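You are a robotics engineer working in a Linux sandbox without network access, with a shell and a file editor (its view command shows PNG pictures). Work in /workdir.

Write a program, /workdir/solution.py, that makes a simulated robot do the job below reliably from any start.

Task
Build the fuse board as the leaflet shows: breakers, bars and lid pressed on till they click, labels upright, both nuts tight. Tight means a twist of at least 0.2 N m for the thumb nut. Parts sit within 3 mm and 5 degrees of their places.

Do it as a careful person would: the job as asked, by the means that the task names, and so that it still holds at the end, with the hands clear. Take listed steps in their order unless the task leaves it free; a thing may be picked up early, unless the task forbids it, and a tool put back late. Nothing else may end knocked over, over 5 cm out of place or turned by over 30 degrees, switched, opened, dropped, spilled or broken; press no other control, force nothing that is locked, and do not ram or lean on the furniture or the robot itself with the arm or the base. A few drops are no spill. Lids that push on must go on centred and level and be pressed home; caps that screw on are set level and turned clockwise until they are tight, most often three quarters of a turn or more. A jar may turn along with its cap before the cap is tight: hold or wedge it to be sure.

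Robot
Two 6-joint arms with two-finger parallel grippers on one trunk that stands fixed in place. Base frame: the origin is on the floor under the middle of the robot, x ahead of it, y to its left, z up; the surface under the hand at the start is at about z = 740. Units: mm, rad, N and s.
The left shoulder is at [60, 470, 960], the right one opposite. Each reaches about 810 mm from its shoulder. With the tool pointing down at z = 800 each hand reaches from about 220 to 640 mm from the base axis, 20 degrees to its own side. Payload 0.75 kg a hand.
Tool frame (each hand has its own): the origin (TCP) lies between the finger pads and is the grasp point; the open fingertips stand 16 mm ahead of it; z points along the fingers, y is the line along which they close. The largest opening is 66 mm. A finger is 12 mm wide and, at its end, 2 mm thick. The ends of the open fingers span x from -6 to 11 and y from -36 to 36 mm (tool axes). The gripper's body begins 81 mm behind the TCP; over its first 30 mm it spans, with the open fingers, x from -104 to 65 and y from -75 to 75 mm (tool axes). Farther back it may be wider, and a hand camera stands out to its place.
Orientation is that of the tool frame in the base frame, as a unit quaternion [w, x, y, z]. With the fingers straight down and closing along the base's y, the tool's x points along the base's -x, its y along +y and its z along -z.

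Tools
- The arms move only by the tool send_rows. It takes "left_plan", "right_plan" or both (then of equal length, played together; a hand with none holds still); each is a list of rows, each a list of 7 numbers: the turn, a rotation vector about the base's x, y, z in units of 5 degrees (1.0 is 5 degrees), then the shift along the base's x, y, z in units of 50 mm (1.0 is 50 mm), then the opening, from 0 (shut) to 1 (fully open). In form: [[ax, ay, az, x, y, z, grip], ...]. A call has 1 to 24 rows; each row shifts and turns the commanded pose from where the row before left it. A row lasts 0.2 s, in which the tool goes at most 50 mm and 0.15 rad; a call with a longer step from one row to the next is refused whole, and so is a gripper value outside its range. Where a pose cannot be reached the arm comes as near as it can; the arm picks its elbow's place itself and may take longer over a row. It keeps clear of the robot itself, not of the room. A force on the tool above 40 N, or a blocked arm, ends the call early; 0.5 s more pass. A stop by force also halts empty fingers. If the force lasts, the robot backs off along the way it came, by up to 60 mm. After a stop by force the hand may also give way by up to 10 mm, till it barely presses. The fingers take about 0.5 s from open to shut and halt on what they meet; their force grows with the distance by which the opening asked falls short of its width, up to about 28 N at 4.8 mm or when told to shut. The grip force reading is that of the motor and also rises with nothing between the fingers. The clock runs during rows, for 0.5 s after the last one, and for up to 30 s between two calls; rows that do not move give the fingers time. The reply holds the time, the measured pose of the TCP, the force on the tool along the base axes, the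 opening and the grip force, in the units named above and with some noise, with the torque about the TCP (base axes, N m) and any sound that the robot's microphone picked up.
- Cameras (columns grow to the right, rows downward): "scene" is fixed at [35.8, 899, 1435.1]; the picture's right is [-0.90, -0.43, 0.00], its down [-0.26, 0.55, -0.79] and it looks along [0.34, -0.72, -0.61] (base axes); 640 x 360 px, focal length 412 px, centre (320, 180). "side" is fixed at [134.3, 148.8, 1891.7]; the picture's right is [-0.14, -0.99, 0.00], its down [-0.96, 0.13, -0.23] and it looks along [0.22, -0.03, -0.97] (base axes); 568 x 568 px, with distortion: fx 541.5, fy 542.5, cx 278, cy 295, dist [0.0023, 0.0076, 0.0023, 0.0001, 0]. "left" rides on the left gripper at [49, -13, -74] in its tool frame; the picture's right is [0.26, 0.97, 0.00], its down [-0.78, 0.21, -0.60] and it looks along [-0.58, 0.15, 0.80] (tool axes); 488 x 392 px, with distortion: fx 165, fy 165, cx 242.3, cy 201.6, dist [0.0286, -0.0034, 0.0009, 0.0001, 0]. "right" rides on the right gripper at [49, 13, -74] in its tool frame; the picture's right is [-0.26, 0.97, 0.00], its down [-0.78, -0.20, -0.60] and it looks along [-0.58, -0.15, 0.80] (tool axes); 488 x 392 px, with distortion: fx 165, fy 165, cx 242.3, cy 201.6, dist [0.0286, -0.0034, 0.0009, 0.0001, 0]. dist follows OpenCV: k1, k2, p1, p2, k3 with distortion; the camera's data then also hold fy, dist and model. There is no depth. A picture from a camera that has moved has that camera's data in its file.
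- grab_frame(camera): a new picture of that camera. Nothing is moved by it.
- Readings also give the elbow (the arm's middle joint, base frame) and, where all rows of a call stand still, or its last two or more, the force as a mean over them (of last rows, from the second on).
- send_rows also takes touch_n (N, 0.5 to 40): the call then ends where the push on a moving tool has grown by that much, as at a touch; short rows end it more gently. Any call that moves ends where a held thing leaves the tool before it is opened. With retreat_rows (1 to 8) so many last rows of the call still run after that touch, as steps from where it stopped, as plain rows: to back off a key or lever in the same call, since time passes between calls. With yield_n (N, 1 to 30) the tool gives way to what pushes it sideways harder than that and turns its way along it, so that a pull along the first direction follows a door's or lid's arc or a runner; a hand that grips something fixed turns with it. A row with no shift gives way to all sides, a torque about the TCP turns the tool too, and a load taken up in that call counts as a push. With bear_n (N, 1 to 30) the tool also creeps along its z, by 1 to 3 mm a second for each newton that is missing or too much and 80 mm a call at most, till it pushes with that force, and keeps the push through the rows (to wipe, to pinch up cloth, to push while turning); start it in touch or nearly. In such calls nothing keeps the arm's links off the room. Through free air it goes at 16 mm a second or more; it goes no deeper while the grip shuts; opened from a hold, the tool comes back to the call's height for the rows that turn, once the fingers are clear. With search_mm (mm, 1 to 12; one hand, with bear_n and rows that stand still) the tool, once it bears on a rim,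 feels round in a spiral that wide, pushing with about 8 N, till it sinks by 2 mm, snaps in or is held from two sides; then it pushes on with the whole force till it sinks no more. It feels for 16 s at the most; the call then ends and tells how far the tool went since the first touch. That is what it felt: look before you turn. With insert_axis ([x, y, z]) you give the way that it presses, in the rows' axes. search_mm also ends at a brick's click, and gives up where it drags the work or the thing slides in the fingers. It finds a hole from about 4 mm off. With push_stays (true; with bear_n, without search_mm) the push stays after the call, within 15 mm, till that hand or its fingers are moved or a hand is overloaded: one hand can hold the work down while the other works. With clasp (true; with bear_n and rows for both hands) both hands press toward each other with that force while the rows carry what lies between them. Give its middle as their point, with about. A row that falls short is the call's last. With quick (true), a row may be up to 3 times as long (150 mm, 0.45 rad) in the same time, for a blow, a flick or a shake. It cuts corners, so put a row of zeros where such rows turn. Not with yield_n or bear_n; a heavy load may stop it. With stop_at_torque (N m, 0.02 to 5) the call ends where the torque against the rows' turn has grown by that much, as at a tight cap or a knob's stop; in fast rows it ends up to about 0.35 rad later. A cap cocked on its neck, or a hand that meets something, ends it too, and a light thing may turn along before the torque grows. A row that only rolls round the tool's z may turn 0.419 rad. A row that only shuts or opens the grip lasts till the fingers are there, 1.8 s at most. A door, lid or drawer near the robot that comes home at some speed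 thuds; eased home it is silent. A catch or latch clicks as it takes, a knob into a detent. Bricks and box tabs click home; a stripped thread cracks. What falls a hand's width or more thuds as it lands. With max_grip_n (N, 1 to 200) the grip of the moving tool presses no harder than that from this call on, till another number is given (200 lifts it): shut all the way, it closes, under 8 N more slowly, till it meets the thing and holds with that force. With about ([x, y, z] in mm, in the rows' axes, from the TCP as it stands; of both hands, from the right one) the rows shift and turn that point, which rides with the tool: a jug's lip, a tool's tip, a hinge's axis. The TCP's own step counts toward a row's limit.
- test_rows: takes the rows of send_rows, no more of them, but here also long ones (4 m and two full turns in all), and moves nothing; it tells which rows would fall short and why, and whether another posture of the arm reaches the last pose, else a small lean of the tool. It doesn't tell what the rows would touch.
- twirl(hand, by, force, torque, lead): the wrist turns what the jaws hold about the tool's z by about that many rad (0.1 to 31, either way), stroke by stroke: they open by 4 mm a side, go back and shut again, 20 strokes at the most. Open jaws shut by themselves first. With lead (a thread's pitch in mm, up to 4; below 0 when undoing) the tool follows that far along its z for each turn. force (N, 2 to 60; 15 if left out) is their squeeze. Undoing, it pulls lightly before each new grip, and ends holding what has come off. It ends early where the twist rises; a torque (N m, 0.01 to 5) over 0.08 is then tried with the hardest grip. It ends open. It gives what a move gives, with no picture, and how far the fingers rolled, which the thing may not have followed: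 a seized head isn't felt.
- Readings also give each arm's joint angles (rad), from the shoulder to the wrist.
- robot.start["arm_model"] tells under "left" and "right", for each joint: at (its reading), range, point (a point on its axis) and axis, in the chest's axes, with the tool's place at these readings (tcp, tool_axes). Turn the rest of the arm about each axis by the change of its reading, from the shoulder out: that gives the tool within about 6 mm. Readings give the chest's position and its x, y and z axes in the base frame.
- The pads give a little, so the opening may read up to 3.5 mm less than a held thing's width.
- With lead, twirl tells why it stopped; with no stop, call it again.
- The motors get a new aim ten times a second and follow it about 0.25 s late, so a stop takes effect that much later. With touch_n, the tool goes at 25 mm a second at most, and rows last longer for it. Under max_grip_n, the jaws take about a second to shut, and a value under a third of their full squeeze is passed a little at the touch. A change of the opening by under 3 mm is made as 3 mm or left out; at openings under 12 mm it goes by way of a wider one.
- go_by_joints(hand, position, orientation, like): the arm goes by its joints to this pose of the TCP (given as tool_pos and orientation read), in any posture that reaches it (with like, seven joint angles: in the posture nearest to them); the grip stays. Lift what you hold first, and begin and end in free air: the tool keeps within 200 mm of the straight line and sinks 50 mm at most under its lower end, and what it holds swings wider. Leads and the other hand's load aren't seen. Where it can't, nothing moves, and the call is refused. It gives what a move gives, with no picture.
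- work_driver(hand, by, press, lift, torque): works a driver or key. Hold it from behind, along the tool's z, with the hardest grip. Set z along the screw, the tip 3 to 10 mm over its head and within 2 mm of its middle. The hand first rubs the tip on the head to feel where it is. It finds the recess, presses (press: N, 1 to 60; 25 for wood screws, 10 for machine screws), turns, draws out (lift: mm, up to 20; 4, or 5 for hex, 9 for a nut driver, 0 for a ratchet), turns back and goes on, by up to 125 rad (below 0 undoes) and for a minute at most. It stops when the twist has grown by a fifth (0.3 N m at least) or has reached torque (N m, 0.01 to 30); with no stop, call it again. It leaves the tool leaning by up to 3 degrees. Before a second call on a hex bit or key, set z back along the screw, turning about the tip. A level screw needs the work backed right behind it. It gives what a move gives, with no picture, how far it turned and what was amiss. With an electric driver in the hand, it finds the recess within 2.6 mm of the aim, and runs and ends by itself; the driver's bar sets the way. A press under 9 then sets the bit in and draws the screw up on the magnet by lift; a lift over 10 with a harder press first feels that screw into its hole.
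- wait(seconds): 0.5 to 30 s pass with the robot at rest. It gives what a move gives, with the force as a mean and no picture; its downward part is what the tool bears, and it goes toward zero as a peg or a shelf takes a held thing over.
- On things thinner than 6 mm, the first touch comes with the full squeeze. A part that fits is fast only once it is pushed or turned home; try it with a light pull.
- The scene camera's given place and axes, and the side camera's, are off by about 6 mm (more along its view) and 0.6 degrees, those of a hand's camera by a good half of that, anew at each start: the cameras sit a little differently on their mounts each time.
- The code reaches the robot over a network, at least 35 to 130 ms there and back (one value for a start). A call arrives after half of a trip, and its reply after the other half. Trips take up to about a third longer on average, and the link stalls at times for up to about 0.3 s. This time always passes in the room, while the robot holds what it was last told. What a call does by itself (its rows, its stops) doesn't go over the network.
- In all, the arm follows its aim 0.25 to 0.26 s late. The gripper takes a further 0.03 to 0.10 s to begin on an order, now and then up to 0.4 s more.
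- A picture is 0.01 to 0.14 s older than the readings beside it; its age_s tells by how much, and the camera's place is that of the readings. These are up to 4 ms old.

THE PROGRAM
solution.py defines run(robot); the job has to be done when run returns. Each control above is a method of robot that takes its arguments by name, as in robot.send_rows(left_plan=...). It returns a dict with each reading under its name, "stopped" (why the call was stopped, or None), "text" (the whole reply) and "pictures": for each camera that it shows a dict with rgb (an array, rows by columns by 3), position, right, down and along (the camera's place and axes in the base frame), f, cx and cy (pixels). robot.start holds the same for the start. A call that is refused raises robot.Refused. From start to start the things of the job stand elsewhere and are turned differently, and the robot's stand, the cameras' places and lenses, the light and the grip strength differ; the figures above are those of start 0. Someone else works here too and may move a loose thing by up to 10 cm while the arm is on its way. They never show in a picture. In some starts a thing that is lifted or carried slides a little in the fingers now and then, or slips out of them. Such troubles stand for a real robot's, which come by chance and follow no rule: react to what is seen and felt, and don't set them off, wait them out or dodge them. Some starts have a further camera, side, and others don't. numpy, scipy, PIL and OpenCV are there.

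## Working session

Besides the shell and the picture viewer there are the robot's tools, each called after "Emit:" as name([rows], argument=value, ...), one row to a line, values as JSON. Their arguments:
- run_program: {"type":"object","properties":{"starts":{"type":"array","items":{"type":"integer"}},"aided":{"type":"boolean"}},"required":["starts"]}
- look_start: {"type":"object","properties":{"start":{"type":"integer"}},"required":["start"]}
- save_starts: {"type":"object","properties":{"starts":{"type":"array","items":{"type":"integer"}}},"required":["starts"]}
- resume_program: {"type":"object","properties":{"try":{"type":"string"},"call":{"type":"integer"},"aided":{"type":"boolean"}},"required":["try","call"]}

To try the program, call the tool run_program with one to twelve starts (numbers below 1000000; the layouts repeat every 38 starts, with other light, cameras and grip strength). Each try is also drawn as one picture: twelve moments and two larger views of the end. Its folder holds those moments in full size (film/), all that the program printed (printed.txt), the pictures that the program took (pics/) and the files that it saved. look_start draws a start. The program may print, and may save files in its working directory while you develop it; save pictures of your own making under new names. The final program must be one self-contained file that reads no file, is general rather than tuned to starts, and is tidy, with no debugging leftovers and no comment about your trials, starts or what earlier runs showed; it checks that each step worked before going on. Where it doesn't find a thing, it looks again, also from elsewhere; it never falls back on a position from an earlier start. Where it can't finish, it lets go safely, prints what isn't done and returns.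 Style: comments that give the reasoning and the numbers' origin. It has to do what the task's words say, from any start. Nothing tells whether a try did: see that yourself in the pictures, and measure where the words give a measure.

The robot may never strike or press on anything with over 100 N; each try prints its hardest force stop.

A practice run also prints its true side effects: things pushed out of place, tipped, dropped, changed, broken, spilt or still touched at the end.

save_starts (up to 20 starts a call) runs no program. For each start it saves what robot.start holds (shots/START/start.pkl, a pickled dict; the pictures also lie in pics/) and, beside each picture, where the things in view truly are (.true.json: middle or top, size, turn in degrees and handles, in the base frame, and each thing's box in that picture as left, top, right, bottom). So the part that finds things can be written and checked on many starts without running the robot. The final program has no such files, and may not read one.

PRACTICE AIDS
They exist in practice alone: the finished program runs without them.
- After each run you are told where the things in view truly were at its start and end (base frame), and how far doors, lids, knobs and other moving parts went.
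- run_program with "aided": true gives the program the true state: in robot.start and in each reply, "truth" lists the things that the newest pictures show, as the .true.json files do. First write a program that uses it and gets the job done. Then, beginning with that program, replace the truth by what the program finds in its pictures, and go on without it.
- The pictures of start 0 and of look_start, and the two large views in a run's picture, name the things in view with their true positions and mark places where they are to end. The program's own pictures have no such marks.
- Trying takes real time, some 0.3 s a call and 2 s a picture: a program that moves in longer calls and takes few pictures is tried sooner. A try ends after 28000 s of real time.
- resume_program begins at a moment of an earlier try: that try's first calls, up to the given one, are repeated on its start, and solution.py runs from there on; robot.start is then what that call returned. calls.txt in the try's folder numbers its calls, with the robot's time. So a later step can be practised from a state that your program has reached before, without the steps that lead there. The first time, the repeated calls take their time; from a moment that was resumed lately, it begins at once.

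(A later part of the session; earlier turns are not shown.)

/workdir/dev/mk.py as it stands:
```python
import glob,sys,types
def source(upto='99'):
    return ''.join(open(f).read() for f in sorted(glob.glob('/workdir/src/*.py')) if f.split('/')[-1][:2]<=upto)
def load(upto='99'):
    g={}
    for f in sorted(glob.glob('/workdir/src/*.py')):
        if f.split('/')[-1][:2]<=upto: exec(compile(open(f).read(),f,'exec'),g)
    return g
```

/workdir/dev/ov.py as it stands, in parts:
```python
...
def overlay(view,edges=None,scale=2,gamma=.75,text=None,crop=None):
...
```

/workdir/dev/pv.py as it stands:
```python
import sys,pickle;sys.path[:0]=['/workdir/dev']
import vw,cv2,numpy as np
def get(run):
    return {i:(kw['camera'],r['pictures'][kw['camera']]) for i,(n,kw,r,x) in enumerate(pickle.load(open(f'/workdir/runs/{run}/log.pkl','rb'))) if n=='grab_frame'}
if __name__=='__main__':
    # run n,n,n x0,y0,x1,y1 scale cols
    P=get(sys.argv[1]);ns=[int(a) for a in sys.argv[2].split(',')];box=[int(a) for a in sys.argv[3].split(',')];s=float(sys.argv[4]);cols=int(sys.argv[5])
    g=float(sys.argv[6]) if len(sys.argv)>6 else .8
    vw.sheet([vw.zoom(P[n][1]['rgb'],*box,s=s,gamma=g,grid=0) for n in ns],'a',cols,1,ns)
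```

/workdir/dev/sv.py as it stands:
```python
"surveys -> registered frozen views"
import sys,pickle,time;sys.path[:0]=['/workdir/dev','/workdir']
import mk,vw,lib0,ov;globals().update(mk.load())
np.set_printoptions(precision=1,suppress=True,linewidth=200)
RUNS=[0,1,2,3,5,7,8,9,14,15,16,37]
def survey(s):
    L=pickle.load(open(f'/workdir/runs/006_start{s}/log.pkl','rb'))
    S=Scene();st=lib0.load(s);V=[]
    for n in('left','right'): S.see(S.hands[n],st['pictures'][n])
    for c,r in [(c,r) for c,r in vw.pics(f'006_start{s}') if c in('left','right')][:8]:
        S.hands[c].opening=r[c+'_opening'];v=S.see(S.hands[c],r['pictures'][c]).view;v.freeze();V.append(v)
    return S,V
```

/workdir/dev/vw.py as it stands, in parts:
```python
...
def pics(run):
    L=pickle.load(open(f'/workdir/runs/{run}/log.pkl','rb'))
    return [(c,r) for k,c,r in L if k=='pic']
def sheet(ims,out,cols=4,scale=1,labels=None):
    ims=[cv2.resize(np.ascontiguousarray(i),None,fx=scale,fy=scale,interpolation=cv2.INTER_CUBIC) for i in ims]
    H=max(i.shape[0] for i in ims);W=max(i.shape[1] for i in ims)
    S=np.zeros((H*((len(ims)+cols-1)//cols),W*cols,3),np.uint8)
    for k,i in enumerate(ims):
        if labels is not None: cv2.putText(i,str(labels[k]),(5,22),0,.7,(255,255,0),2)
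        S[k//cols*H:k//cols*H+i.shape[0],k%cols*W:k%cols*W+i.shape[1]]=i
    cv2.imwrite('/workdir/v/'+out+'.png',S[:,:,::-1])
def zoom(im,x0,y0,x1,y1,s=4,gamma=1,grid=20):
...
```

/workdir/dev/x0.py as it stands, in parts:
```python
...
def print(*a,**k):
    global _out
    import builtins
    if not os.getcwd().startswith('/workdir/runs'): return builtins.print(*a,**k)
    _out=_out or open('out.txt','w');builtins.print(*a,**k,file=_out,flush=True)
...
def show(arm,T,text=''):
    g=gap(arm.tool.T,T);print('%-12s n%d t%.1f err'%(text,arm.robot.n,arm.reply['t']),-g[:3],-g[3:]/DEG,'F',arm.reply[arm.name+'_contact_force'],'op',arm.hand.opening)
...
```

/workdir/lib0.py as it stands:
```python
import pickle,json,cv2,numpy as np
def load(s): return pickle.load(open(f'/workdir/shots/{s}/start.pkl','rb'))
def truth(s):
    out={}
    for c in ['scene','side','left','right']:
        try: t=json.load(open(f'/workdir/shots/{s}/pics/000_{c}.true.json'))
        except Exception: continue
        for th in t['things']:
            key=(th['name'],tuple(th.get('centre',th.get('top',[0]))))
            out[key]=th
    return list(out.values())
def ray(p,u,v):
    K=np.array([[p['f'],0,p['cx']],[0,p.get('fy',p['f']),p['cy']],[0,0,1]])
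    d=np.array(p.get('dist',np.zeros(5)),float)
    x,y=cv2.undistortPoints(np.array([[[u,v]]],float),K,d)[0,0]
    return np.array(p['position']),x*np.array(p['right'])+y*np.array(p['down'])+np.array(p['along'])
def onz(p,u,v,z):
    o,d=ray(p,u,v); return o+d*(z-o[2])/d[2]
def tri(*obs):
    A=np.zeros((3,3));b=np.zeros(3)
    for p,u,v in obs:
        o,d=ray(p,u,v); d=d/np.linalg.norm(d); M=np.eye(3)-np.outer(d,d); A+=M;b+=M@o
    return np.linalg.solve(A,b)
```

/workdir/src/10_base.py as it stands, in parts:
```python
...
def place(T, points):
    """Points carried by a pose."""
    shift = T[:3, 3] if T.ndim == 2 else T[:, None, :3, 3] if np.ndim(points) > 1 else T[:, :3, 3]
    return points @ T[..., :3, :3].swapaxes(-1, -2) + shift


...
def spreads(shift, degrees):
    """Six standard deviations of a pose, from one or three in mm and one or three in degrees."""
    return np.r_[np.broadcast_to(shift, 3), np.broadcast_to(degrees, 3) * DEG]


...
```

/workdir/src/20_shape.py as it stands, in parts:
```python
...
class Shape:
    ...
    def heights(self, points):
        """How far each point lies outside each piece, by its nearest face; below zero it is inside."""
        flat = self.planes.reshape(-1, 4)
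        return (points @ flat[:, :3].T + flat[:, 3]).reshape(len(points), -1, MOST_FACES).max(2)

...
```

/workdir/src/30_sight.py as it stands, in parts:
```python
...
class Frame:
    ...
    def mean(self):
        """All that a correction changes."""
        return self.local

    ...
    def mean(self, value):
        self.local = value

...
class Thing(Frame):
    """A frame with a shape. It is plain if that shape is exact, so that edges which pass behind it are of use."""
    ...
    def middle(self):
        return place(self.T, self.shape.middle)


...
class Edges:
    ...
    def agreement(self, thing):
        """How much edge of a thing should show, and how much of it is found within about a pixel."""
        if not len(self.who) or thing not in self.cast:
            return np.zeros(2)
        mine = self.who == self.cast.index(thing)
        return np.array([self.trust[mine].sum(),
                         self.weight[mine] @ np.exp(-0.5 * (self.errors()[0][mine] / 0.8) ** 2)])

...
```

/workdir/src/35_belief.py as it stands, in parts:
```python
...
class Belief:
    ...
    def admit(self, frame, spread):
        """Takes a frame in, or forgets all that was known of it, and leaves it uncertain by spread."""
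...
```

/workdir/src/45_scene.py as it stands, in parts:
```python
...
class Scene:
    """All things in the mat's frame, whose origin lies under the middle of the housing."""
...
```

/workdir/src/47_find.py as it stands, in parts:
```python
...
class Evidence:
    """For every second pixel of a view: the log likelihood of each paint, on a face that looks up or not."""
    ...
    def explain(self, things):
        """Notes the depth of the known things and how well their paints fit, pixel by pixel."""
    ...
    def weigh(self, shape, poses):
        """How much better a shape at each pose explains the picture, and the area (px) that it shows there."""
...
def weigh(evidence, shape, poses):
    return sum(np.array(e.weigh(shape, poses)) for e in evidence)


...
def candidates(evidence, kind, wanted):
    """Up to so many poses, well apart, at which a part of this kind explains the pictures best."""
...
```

```bash
cd /workdir; cat >> src/47_find.py <<'E'


def overlaps(shape, T, things):
    """Whether a shape at T would reach deep into another thing."""
    core = place(T, shape.middle + 0.6 * (shape.spots - shape.middle))
    return any((thing.shape.heights(place(inv(thing.T), core))[:, thing.shape.solid].min(1) < 0).mean() > 0.15
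               for thing in things if thing.local is not None)


def find(scene, evidence, parts):
    """Places those of the parts that the pictures show. The one that explains the most is always taken first, so
    that a small part isn't seen in a piece of a large one."""
    def best(kind):
        offers = [(mark, T) for T, mark in candidates(evidence, kind, 3)
                  if mark > max(0.55 * weigh(evidence, SHAPES[kind], T[None])[1, 0], 100)
                  and not overlaps(SHAPES[kind], T, scene.things)]
        return max(offers, key=lambda offer: offer[0], default=(0, None))

    waiting, offers, fresh = list(parts), {part.kind: (np.inf, None) for part in parts}, set()
    for part in parts:
        part.local, part.parent = None, scene.bench
    for _ in range(20 * len(parts)):
        if not fresh:
            for e in evidence:
                e.explain(scene.things)
        part = max(waiting, key=lambda part: offers[part.kind][0], default=None)
        if part is None or offers[part.kind][0] <= 0:
            break
        if part.kind in fresh:
            part.local = offers[part.kind][1]
            scene.belief.admit(part, spreads(2, 4))
            waiting.remove(part)
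            fresh.clear()
        else:
            offers[part.kind] = best(part.kind)
            fresh.add(part.kind)
E
cat > dev/u4.py <<'E'
from sv import *
NAMES={'cable grommet':'grommet','spacer sleeve':'sleeve','front cover':'cover','neutral bar':'neutral','earth bar':'earth','main switch':'main','trip switch':'trip','orange breaker':'orange','blue breaker':'blue','green breaker':'green','blanking module':'blank'}
KINDS='grommet grommet grommet neutral earth main trip orange blue blue green green blank comb sleeve sleeve cover nut nut lid'.split()
def compare(S,s,tol=4):
    tr=[(NAMES[t['name']],t) for t in lib0.truth(s%38)];out=[]
    known=[p for p in S.parts if p.local is not None]
    d=[min((np.array(t['centre'])-p.middle for p in known if p.kind==k),key=lambda v:norm(v-inv(S.base.T)[:3,3]),default=np.zeros(3)) for k,t in tr]
    off=np.median(d,0)
    for k,t in tr:
        c=[p for p in known if p.kind==k]
        if not c: out.append(k+' MISSING');continue
        p=min(c,key=lambda p:norm(t['centre']-off-p.middle));e=norm(t['centre']-off-p.middle);tilt=np.arccos(p.T[2,2].clip(-1,1))/DEG
        if e>tol or abs(tilt-t['tilt'])>7: out.append('%s@%s e%.0f t%d/%d'%(k,(t['centre']-off).round().astype(int).tolist(),e,tilt,t['tilt']))
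    return out+['lost '+p.kind for p in S.parts if p.local is None]
if __name__=='__main__':
  for s in [int(a) for a in sys.argv[1:]]:
    S,V=survey(s);t=time.time();E=[Evidence(v) for v in V]
    S.parts=[Thing(k) for k in KINDS];find(S,E,S.parts);t1=time.time()-t;a=compare(S,s,5)
    ed=S.belief.fit(V,S.things,S.parts,4)
    print(s,'%.0fs %.0fs'%(t1,time.time()-t),a,'\n   ->',compare(S,s),[(p.kind,p.middle.round().astype(int).tolist(),int(np.arccos(p.T[2,2].clip(-1,1))/DEG)) for p in S.parts if p.kind in('comb','nut','lid') and p.local is not None],flush=True)
    vw.sheet([ov.overlay(e.view,e,1)[:250] for e in ed],'f%d'%s,3,1)
    pickle.dump([(p.kind,p.local) for p in S.parts],open('found%d.pkl'%s,'wb'))
E
cd dev; export OMP_NUM_THREADS=1 OPENBLAS_NUM_THREADS=1; (python u4.py 0 1 2 3 5 7 > /tmp/a.txt 2>&1 &  python u4.py 8 9 14 15 16 37 > /tmp/b.txt 2>&1; wait); cat /tmp/a.txt /tmp/b.txt
```

```text
0 24s 25s ['grommet@[-244, 89, 9] e4 t90/22', 'sleeve@[-245, -104, 13] e6 t82/0', 'earth@[-163, -347, 8] e7 t89/90', 'main@[81, -399, 19] e10 t99/90', 'trip@[-249, -24, 16] e3 t87/79'] 
   -> ['grommet@[-244, 89, 9] e4 t94/22', 'sleeve@[-245, -104, 13] e4 t79/0', 'earth@[-163, -347, 8] e6 t88/90'] [('comb', [-145, -21, 12], 0), ('nut', [-221, -317, 10], 3), ('nut', [-18, -411, 3], 26), ('lid', [-171, 354, 10], 4)]
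1 26s 27s ['grommet@[-225, 200, 12] e1 t97/0', 'grommet@[-161, -62, 12] e7 t90/0', 'sleeve@[121, -300, 13] e341 t1/0', 'main@[114, -413, 17] e2 t89/77'] 
   -> ['grommet@[-226, 200, 12] e2 t96/0', 'grommet@[-162, -62, 12] e7 t85/0', 'sleeve@[120, -300, 13] e341 t0/0'] [('comb', [-218, 57, 13], 0), ('nut', [-128, -128, 9], 0), ('nut', [-80, -233, 9], 2), ('lid', [-188, 335, 22], 8)]
2 26s 27s ['grommet@[-247, 127, 8] e2 t79/18', 'grommet@[-239, 8, 11] e1 t82/35', 'sleeve@[116, -416, 13] e197 t89/0', 'cover@[69, 376, 26] e10 t0/0', 'earth@[-243, -216, 6] e4 t89/81', 'main@[-240, -298, 17] e7 t97/97', 'blank@[7, -423, 6] e8 t85/79'] 
   -> ['grommet@[-246, 127, 8] e2 t79/18', 'grommet@[-238, 8, 11] e1 t79/35', 'sleeve@[117, -416, 13] e198 t90/0', 'earth@[-242, -216, 6] e5 t84/81', 'main@[-239, -298, 17] e5 t95/97'] [('comb', [-138, 10, 14], 1), ('nut', [-221, -401, 10], 2), ('nut', [-169, -418, 0], 1), ('lid', [-194, 372, 14], 5)]
3 28s 29s ['grommet@[-163, 123, 12] e228 t0/0', 'sleeve@[-136, -430, 1] e128 t0/90', 'cover@[0, 315, 26] e7 t0/0'] 
   -> ['grommet@[-163, 123, 12] e228 t0/0', 'sleeve@[-136, -430, 1] e128 t0/90'] [('comb', [-139, 10, 13], 0), ('nut', [-160, -249, 9], 4), ('nut', [-241, -43, 3], 8), ('lid', [-191, 295, 13], 0)]
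5 23s 23s ['grommet@[-213, 139, 12] e3 t90/0', 'neutral@[-210, -238, 8] e5 t108/90', 'blank@[-164, -417, 8] e5 t90/80'] 
   -> ['grommet@[-213, 139, 12] e2 t90/0'] [('comb', [-139, 10, 13], 0), ('nut', [-145, -345, 11], 92), ('nut', [-243, -60, 4], 6), ('lid', [-158, 325, 11], 5)]
7 27s 27s ['grommet@[-168, 162, 11] e4 t87/0', 'grommet@[-244, 114, 3] e1 t110/0', 'sleeve@[10, -416, 12] e5 t70/0', 'cover@[-2, 394, 25] e8 t1/0', 'neutral@[-221, -17, 7] e4 t108/90', 'main@[121, -403, 16] e7 t93/92', 'blank@[-63, -417, 7] e7 t92/101'] 
   -> ['grommet@[-168, 162, 11] e2 t87/0', 'grommet@[-244, 114, 3] e0 t110/0', 'sleeve@[10, -416, 12] e10 t69/0'] [('comb', [-138, 10, 13], 0), ('nut', [-218, -402, 10], 3), ('nut', [16, -366, 7], 3), ('lid', [-193, 387, 14], 1)]
8 29s 30s ['grommet@[-223, 328, 12] e10 t90/0', 'grommet@[-256, 103, -1] e6 t88/90', 'grommet@[-223, 248, 12] e6 t94/0', 'cover@[-1, 317, 26] e17 t0/0', 'earth@[-40, -417, 5] e11 t87/100', 'orange MISSING', 'blue@[-63, -363, 39] e6 t0/0', 'blue@[47, -203, 39] e4 t7/0', 'lost orange'] 
   -> ['grommet@[-223, 327, 13] e9 t90/0', 'grommet@[-256, 102, 0] e4 t87/90', 'grommet@[-223, 247, 13] e8 t97/0', 'cover@[-1, 316, 27] e15 t0/0', 'earth@[-40, -418, 6] e10 t88/100', 'main@[126, -334, 17] e5 t96/98', 'orange MISSING', 'blue@[-63, -364, 40] e8 t0/0', 'blue@[47, -204, 40] e5 t3/0', 'green@[-63, -319, 40] e8 t0/0', 'lost orange'] [('comb', [12, -266, 23], 100), ('nut', [-214, -71, 10], 4), ('nut', [-176, -329, 10], 4), ('lid', [-158, 332, 12], 3)]
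9 27s 27s [] 
   -> [] [('comb', [-139, 28, 13], 0), ('nut', [-241, -168, 5], 4), ('nut', [-181, -207, 11], 89), ('lid', [-164, 325, 11], 3)]
14 25s 26s ['grommet@[-247, 104, 7] e2 t90/17', 'earth@[-230, -302, 7] e5 t102/90', 'main@[86, -408, 17] e7 t97/87'] 
   -> ['grommet@[-247, 104, 7] e2 t96/17', 'earth@[-230, -302, 7] e2 t99/90'] [('comb', [-188, 147, 11], 0), ('nut', [-153, -124, 11], 91), ('nut', [12, -416, 0], 2), ('lid', [-216, 394, 12], 4)]
15 26s 27s ['grommet@[-175, -62, 11] e4 t85/0', 'cover@[57, 377, 25] e6 t2/0'] 
   -> ['grommet@[-175, -62, 11] e4 t86/0'] [('comb', [-256, -4, 5], 89), ('nut', [-189, -11, 9], 2), ('nut', [-67, -417, -1], 8), ('lid', [-165, 329, 11], 0)]
16 27s 28s ['grommet@[-226, 303, 11] e2 t172/0', 'grommet@[-62, 215, 11] e3 t87/0', 'neutral@[-200, -52, 7] e4 t103/90'] 
   -> ['grommet@[-226, 303, 11] e2 t177/0', 'grommet@[-62, 215, 11] e1 t84/0'] [('comb', [-139, 11, 13], 0), ('nut', [-199, -234, 10], 5), ('nut', [-63, -415, 0], 0), ('lid', [-165, 327, 9], 3)]
37 27s 28s ['grommet@[-192, 224, 12] e4 t88/0', 'grommet@[-227, 300, 12] e2 t172/0', 'earth@[-244, -78, 3] e3 t95/113'] 
   -> ['grommet@[-192, 224, 12] e3 t87/0', 'grommet@[-227, 300, 12] e4 t172/0'] [('comb', [-138, 21, 5], 33), ('nut', [-27, -417, 0], 1), ('nut', [-196, -103, 10], 90), ('lid', [-144, 386, 14], 0)]
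```

View /workdir/v/f8.png

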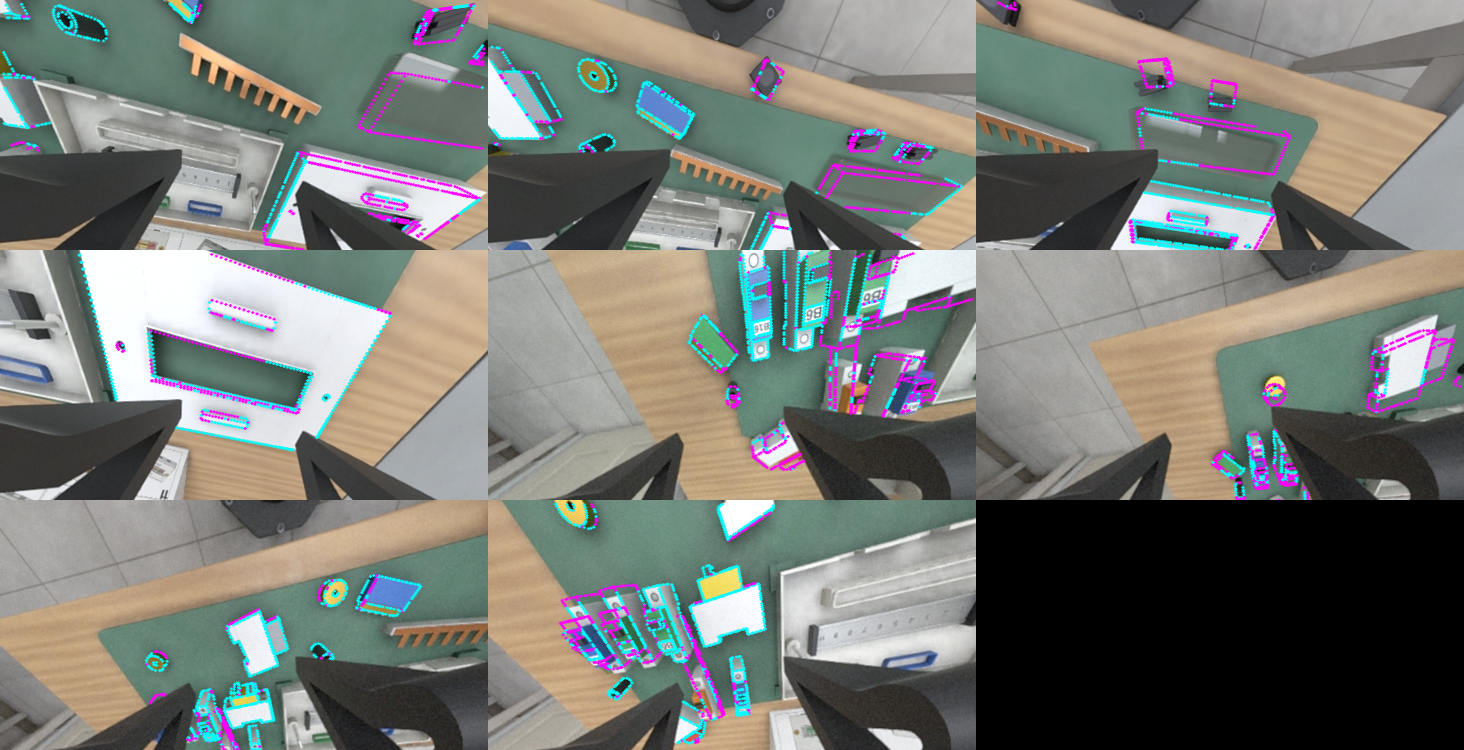

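View /workdir/v/f3.png

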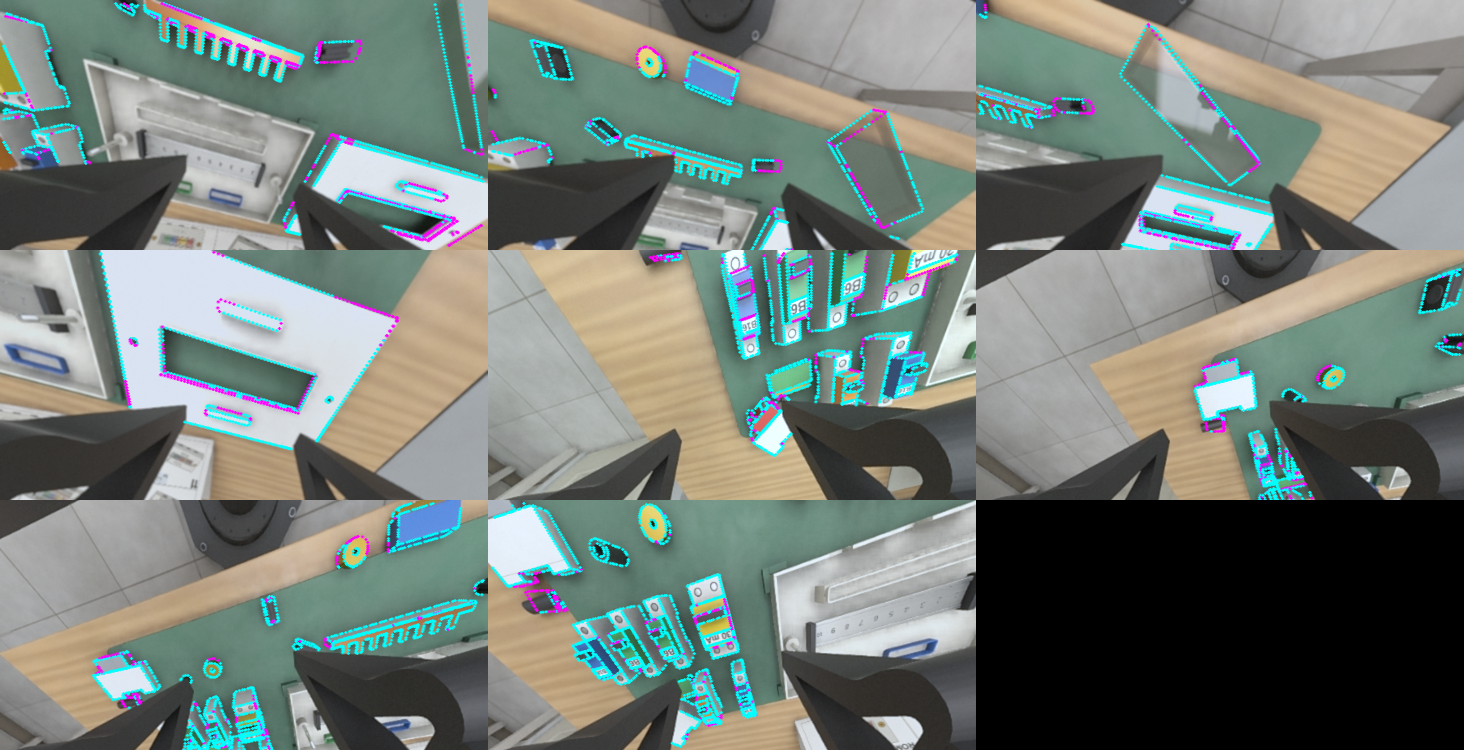

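```bash
cd /workdir/dev; cat > u5.py <<'E'
from sv import *
for s in [int(a) for a in sys.argv[1:]]:
    S=Scene();st=lib0.load(s);ims=[];out=[]
    P=[(n,66,st['pictures'][n]) for n in('left','right')]+[(c,r[c+'_opening'],r['pictures'][c]) for c,r in vw.pics(f'006_start{s}') if c in('left','right')][:8]
    for c,o,p in P:
        e=S.see(S.hands[c],p);ims.append(ov.overlay(e.view,e,1)[:260]);a=sum(e.agreement(t) for t in S.fixed);out.append('%d/%d'%(a[1],a[0]))
    print(s,*out,S.hands['left'].tool.offset/DEG,S.hands['right'].tool.offset/DEG)
vw.sheet(ims,'a',3,1)
E
python u5.py 0 1 2 3 5 7 9 14 15 16 37 8
```

```text
0 617/827 380/522 667/857 550/754 145/228 232/338 81/147 120/175 369/520 532/711 [ 0.5  0.3  0.5 -1.9 -2.2 -1.9] [ 1.5  0.6  0.2 -2.9 -2.5 -0.2]
1 625/954 340/543 667/941 502/733 215/335 260/411 88/163 142/230 346/535 577/760 [-2.2 -0.8  0.4  3.7  1.1  3.6] [ 1.  -0.  -0.3 -0.3 -2.3  0.3]
2 606/871 276/422 573/735 593/783 152/232 256/367 92/181 118/217 305/517 405/562 [-1.2  0.3 -0.6  0.8  3.9 -2.6] [ 0.5  0.2 -0.7  0.8 -0.1 -3.4]
3 685/960 354/454 655/919 549/782 213/361 294/454 86/193 88/179 270/409 512/683 [-0.4 -1.   0.1  1.9 -1.7 -1.7] [-1.  -0.8  0.4  1.9  1.1  0. ]
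5 692/930 474/608 717/904 582/754 183/279 276/386 73/123 125/169 326/470 508/671 [-0.  -0.1  0.4  0.3 -0.2  2. ] [ 1.8  0.6  0.  -4.4 -0.3 -0.5]
7 660/905 418/609 708/921 571/781 225/339 262/372 69/164 125/231 334/530 547/813 [ 0.2 -0.5  0.7 -0.8 -1.1  0.9] [-0.2 -0.1  0.   1.2 -0.9  3.8]
9 692/924 448/613 723/887 580/745 189/289 280/423 76/151 121/179 363/537 549/721 [-0.4 -0.5  0.6  1.  -1.3  0.3] [ 1.  -0.1  0.1 -2.1 -1.6 -1.9]
14 650/878 454/609 714/861 627/779 139/227 290/421 90/155 143/218 376/529 535/688 [ 0.3 -0.1  0.1  0.1 -2.  -2.2] [ 0.5 -0.3  0.3 -2.4 -0.6  0.6]
15 651/834 468/573 729/952 616/798 231/338 276/416 118/189 147/182 365/492 580/752 [-0.5 -0.6  0.4  0.7  0.2  1.2] [ 0.2 -0.2 -0.2  0.6 -1.  -1.5]
16 704/907 411/550 749/891 575/722 260/364 234/465 89/148 140/210 372/499 570/738 [-0.5 -1.3  1.   2.9 -2.   2.2] [ 0.2 -0.  -0.3 -1.5  0.9  3.4]
37 659/968 259/401 666/880 595/827 165/233 286/412 115/205 142/214 345/540 315/466 [-1.5 -0.4  0.4  2.5  0.3 -1. ] [ 0.   0.1 -0.3  1.8 -1.4 -2.5]
8 496/722 378/518 641/807 621/821 133/227 242/359 60/138 130/183 302/442 474/677 [ 0.3  0.6 -0.2 -0.4 -1.  -1.8] [ 0.6  0.   0.8 -1.3 -0.7 -2.6]
```

View /workdir/v/a.png

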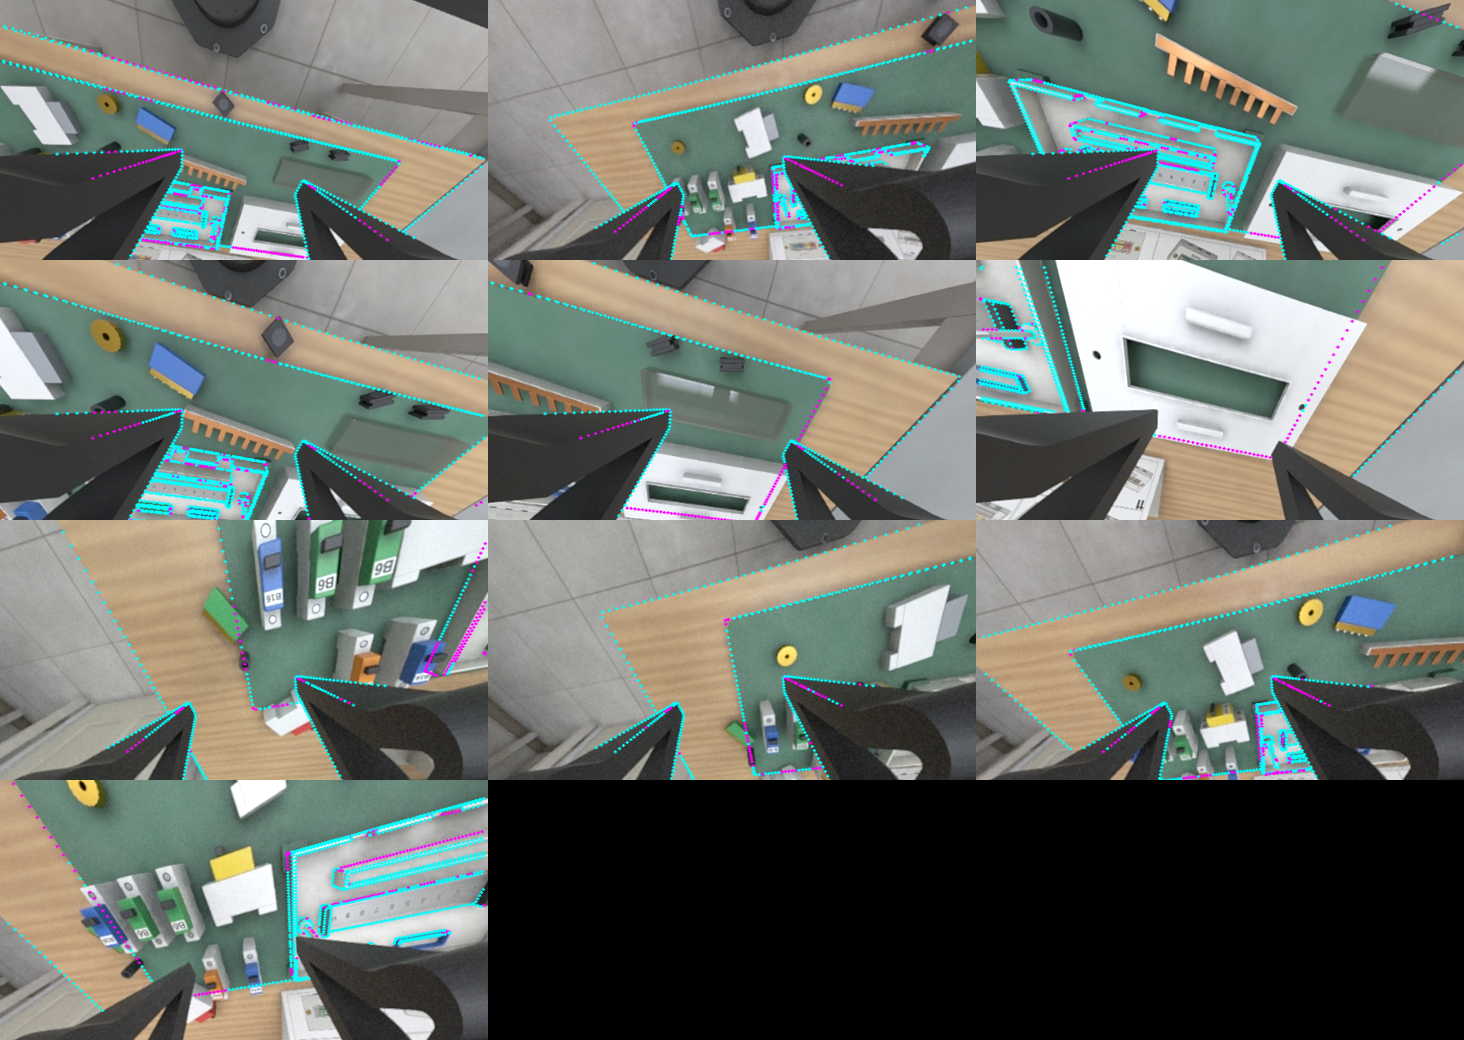

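```bash
cd /workdir/dev; python u5.py 8 8 8 8 8 8 8; python u5.py 8
```

```text
8 514/730 378/517 621/805 623/824 42/219 49/377 67/143 55/186 302/440 474/678 [ 1.1  1.2 -1.9  0.1 -0.2 -0.4] [-0.1 -1.7  3.1 -1.7 -1.4 -4. ]
8 488/722 384/518 609/813 591/825 128/230 224/349 81/156 132/184 309/443 515/702 [ 0.6  1.2 -0.9 -0.6 -0.1 -1.6] [ 0.5  0.4  0.8 -0.9 -0.8 -2.5]
8 497/723 378/518 641/807 620/821 132/227 242/360 59/135 125/183 305/442 480/678 [ 0.3  0.5 -0.2 -0.4 -0.9 -1.9] [ 0.6  0.1  0.5 -1.4 -0.4 -2.5]
8 516/731 383/519 603/805 620/824 31/219 52/388 65/141 56/185 311/447 519/702 [ 1.1  0.8 -1.8  0.1  0.2 -0.5] [-0.3 -1.3  1.8 -1.1 -0.3 -4.1]
8 510/726 382/518 624/805 622/822 29/260 79/384 65/138 124/183 308/446 520/703 [ 0.7 -0.1 -1.3  0.   0.4 -1.3] [ 0.2 -0.8 -0.1 -1.2  1.1 -3.3]
8 518/732 378/517 615/805 619/824 42/221 60/380 67/143 55/186 302/441 478/678 [ 1.1  1.2 -1.9  0.2 -0.2 -0.2] [-0.1 -1.7  3.2 -1.6 -1.5 -4. ]
8 515/732 383/519 611/805 621/824 42/219 51/380 64/142 56/185 312/447 521/702 [ 1.1  1.  -1.8 -0.  -0.  -0.3] [-0.4 -1.2  2.  -1.2 -0.5 -4.2]
8 514/730 378/517 621/805 623/824 42/219 49/377 67/143 55/186 302/440 474/678 [ 1.1  1.2 -1.9  0.1 -0.2 -0.4] [-0.1 -1.7  3.1 -1.7 -1.4 -4. ]
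```

View /workdir/v/a.png

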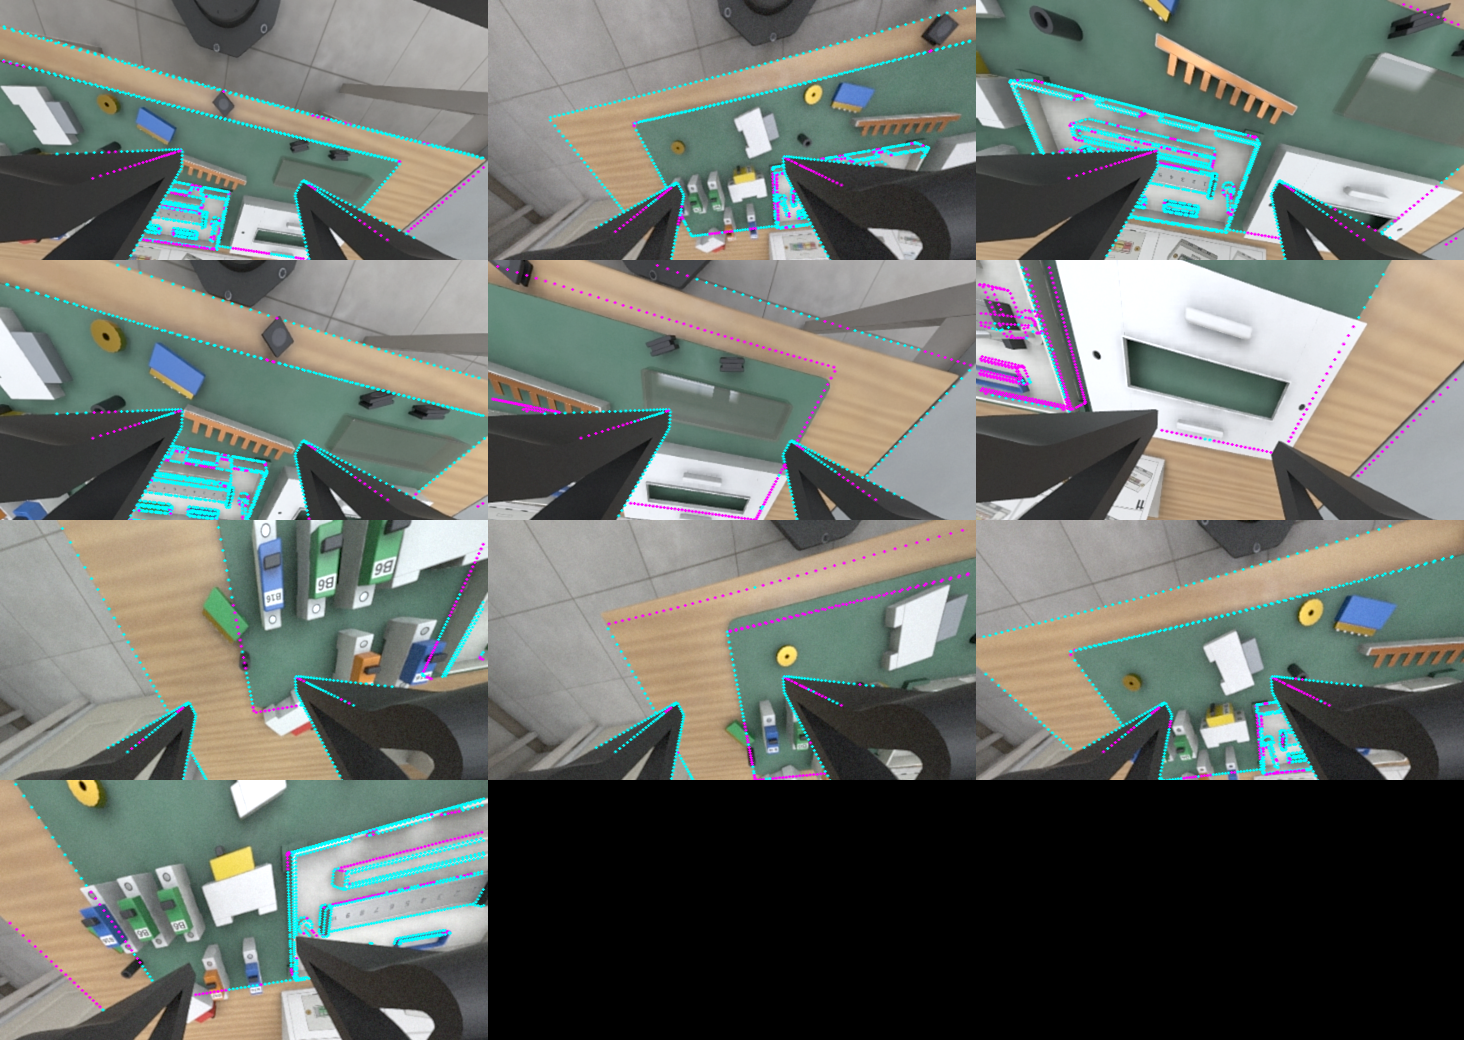

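```bash
cd /workdir/dev; python -c "
import sys;sys.path.insert(0,'..')
import lib0,collections
c=collections.defaultdict(list)
for s in range(38):
    for t in lib0.truth(s): c[t['name']].append(t['tilt'])
for k,v in c.items(): print(k,sorted(collections.Counter(int(round(a/10)*10) for a in v).items()))
"; grep -l grommet ../runs/00[789]*/solution.py | head -3; grep -n "def \|{0:" ../runs/009_start0/solution.py ../runs/008_start0/solution.py | cut -c1-200; python -c "
import pv
for r in ('008_start0','008_start38','008_start76','008_start114','009_start0','009_start38','009_start76','009_start114'): print(r,list(pv.get(r)))"
```

```text
cable grommet [(0, 86), (20, 10), (30, 3), (40, 1), (90, 13), (110, 1)]
spacer sleeve [(0, 65), (90, 11)]
front cover [(0, 38)]
neutral bar [(0, 1), (70, 1), (80, 2), (90, 31), (110, 3)]
earth bar [(80, 5), (90, 29), (100, 1), (110, 3)]
main switch [(0, 3), (80, 3), (90, 28), (100, 4)]
trip switch [(0, 16), (80, 2), (90, 19), (100, 1)]
orange breaker [(0, 38)]
blue breaker [(0, 76)]
green breaker [(0, 76)]
blanking module [(0, 2), (80, 5), (90, 24), (100, 7)]
../runs/008_start0/solution.py
../runs/008_start114/solution.py
../runs/008_start38/solution.py
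../runs/009_start0/solution.py:3:def away(L): go(L,pose(ori(0),(-200,350,230)),230)
../runs/009_start0/solution.py:4:def hand_over(L,Rt,p,mid,point,axis,width):
../runs/009_start0/solution.py:6:def e_breaker(R,S,L,Rt):
../runs/009_start0/solution.py:10:def e_grommet(R,S,L,Rt):
../runs/009_start0/solution.py:17:def cover(R,S,L,Rt):
../runs/009_start0/solution.py:20:def e_lid(R,S,L,Rt):
../runs/009_start0/solution.py:24:def e_nut(R,S,L,Rt):
../runs/009_start0/solution.py:34:def run(robot):
../runs/009_start0/solution.py:36:    try: {0:e_breaker,38:e_grommet,76:e_lid,114:e_nut}[start_no()](R,S,L,Rt)
../runs/008_start0/solution.py:3:def e_bar(R,S,L,Rt):
../runs/008_start0/solution.py:10:def e_breaker(R,S,L,Rt):
../runs/008_start0/solution.py:15:def e_comb(R,S,L,Rt):
../runs/008_start0/solution.py:18:def e_sleeve(R,S,L,Rt):
../runs/008_start0/solution.py:26:def run(robot):
../runs/008_start0/solution.py:28:    try: {0:e_bar,38:e_breaker,76:e_comb,114:e_sleeve}[start_no()](R,S,L,Rt)
008_start0 [5, 7, 9, 12, 14, 16, 18, 20, 27, 32, 34, 36, 39, 41, 43, 46]
008_start38 [5, 7, 9, 12, 14, 16, 18, 20, 25, 28, 30, 32, 35, 37, 39, 41, 43, 50, 55]
008_start76 [5, 7, 9, 12, 14, 16, 18, 20, 25, 30]
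008_start114 [5, 7, 9, 12, 14, 16, 18, 20, 24, 29]
009_start0 [5, 7, 11, 13, 15, 18, 20, 23, 26, 28, 32, 34, 36, 39, 45, 47, 50, 53, 55]
009_start38 [6, 8, 12, 14, 16, 19, 23, 25, 28, 31, 33, 36]
009_start76 [5, 7, 11, 13, 15, 18, 21, 23, 26, 28, 30, 34, 36, 38, 41, 44, 46, 49]
009_start114 [5, 7, 11, 13, 15, 18, 20, 23, 26, 28, 32, 34, 36, 39, 41, 44, 46, 48, 52, 54, 56, 59, 62, 64, 67, 69, 71, 75, 77, 79, 82, 84, 86, 88, 90, 92]
```

```bash
cd /workdir/dev; sed -n 10,16p ../runs/009_start0/solution.py; python - <<'E'
import pv,vw
P=pv.get('009_start38')
vw.sheet([vw.zoom(P[n][1]['rgb'],130,40,370,240,s=2,gamma=.55,grid=0) for n in (6,8,12,14,16,19,23,25,36)],'a',3,1)
E
```

```text
def e_grommet(R,S,L,Rt):
    away(L);p=find(S,'grommet',(-138,-184));seat=pose(p=(NOTCH_X,-70,SILL-3))
    G=choose(Rt,[p.T,seat],(0,0,15),X);pick(Rt,p,G,12.6);bring(Rt,p,seat,23);push(Rt,p,seat,(6,12,18));release(Rt,p,seat,12.6)
    park(Rt);g=find(S,'grommet',(-244,180))
    for yaw,t in((0,20),(90,20),(-90,20),(150,10)):
        T=pose(ori(yaw,t),g.middle+Z*22)
        if L.tool.margin(L.tool.joints(T))>0: go(L,T,60);look(L,'grommet')
```

View /workdir/v/a.png

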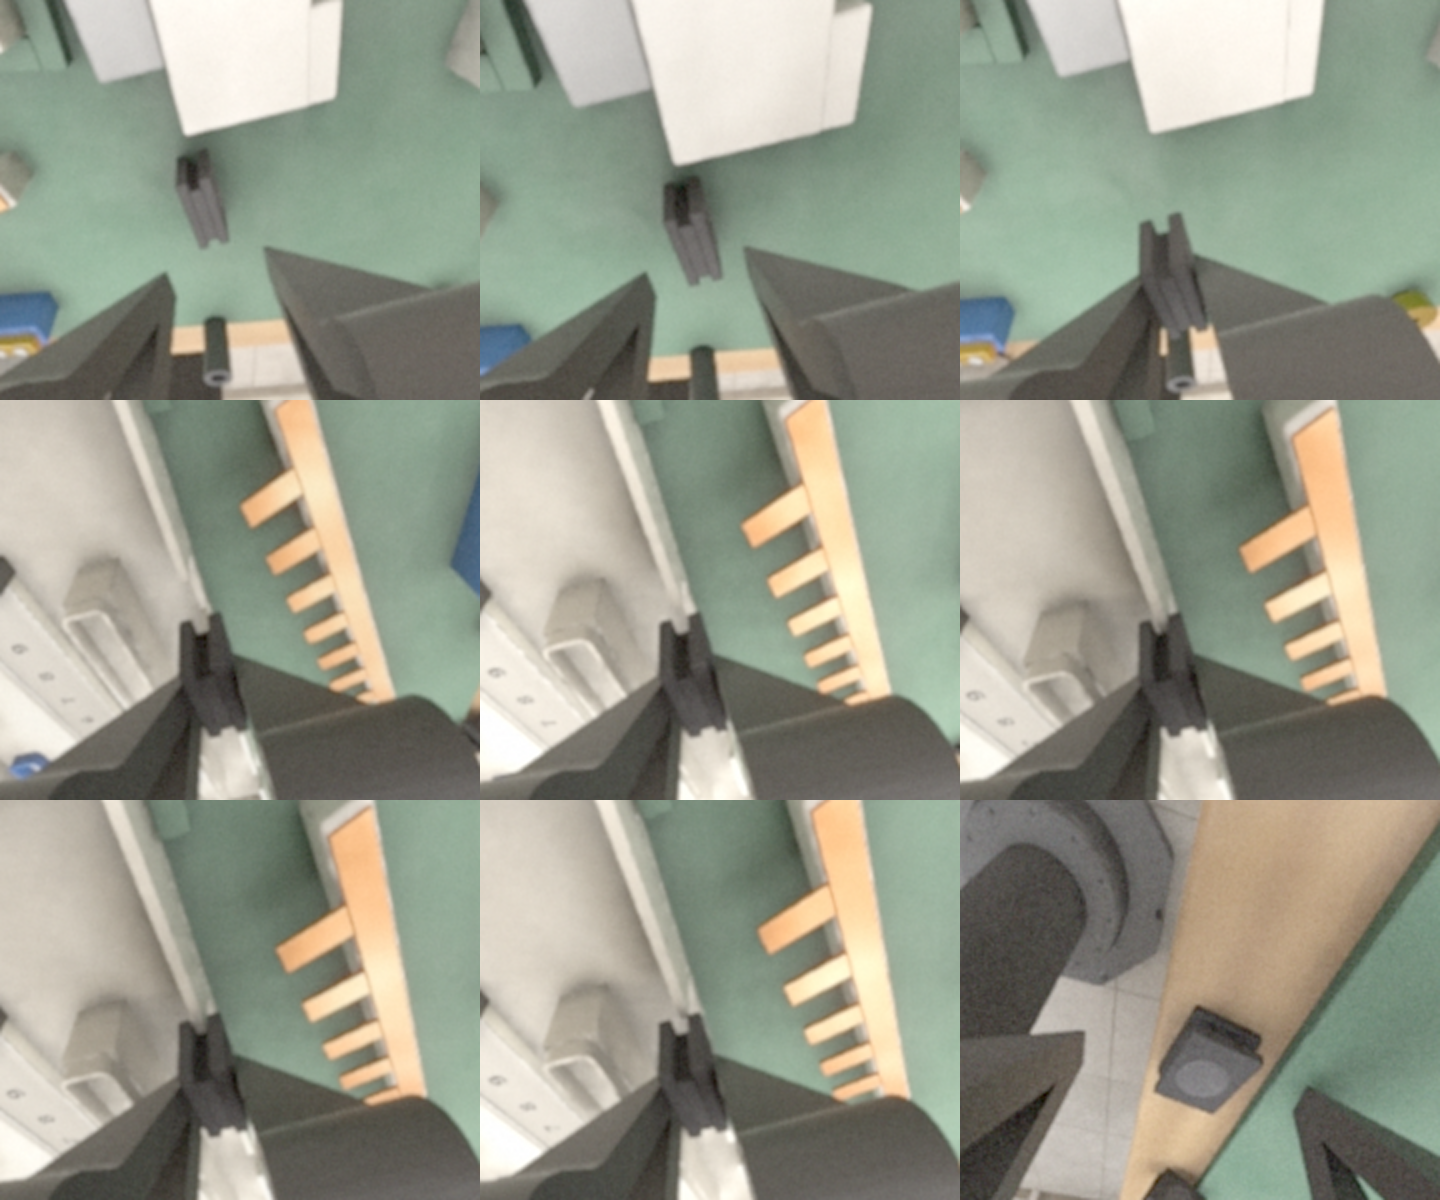

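```bash
cd /workdir/dev; python - <<'E'
import pv,vw,cv2,numpy as np
P=pv.get('009_start38');im=P[36][1]['rgb']
c=np.array([(1187,1030),(1264,1057),(1214,1114),(1154,1088)],float);c=(c-(960,800)+.5)/2-.5+(130,40)
d=np.array([(0,0),(28.5,0),(28.5,22.4),(0,22.4)])*12+(70,110)
H=cv2.getPerspectiveTransform(c.astype('f'),d.astype('f'));w=cv2.warpPerspective(im,H,(480,450),flags=cv2.INTER_CUBIC)
print(w[240,240],w[240,90],w[125,240],w[90,240],w[60,240])
w=np.clip((w.astype(float)-5)*3.2,0,255).astype(np.uint8);cv2.polylines(w,[d.astype(int)],True,(255,255,0))
z=vw.zoom(np.clip(im*3.,0,255).astype(np.uint8),215,130,295,205,s=6,grid=0)
z2=vw.zoom(np.clip(P[8][1]['rgb']*2.5,0,255).astype(np.uint8),200,115,280,190,s=6,grid=0)
vw.sheet([w,z,z2],'a',3,1)
E
```

```text
[74 71 72] [43 40 42] [51 50 47] [20 17 17] [22 23 19]
```

View /workdir/v/a.png

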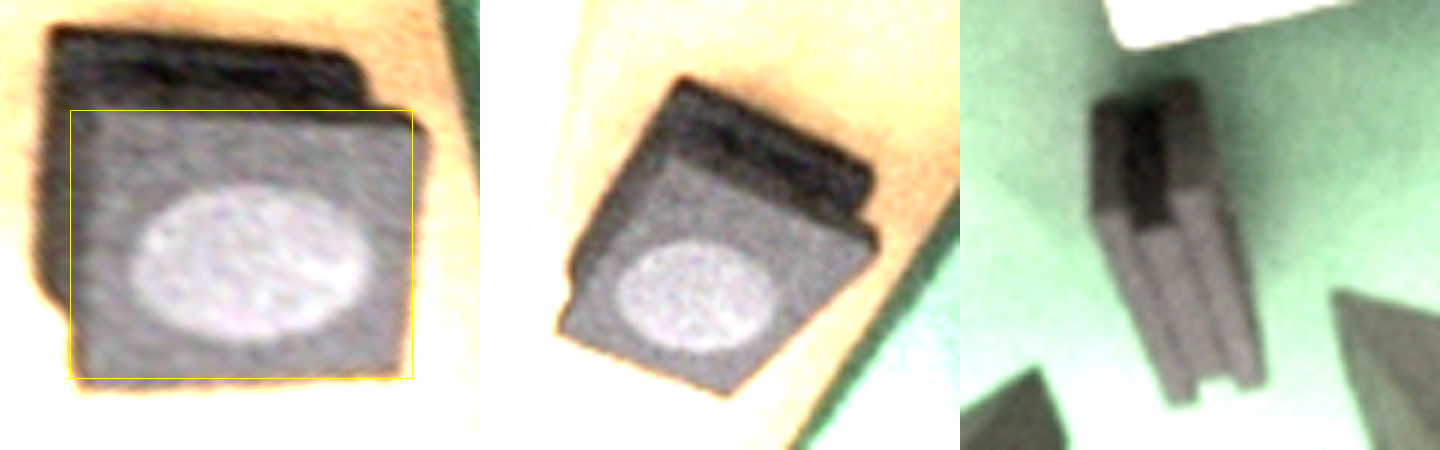

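```bash
cd /workdir/dev; python - <<'E'
import vw,numpy as np
P=vw.pics('006_start0');print([c for c,r in P])
ims=[r['pictures'][c]['rgb'] for c,r in P[-5:]]
ims=[vw.zoom(i,60,0,430,300,s=1.3,gamma=.55,grid=0) for i in ims]
sc=[r['pictures'][c]['rgb'] for c,r in P if c=='scene'][0]
import lib0
ims.append(vw.zoom(lib0.load(0)['pictures']['scene']['rgb'],300,0,460,130,s=3,gamma=.5,grid=0))
vw.sheet(ims,'a',3,1)
E
```

```text
['left', 'left', 'left', 'left', 'scene', 'side', 'right', 'right', 'right', 'right', 'right', 'right', 'right', 'right', 'left', 'left', 'left', 'left', 'left', 'left', 'left', 'left', 'left']
```

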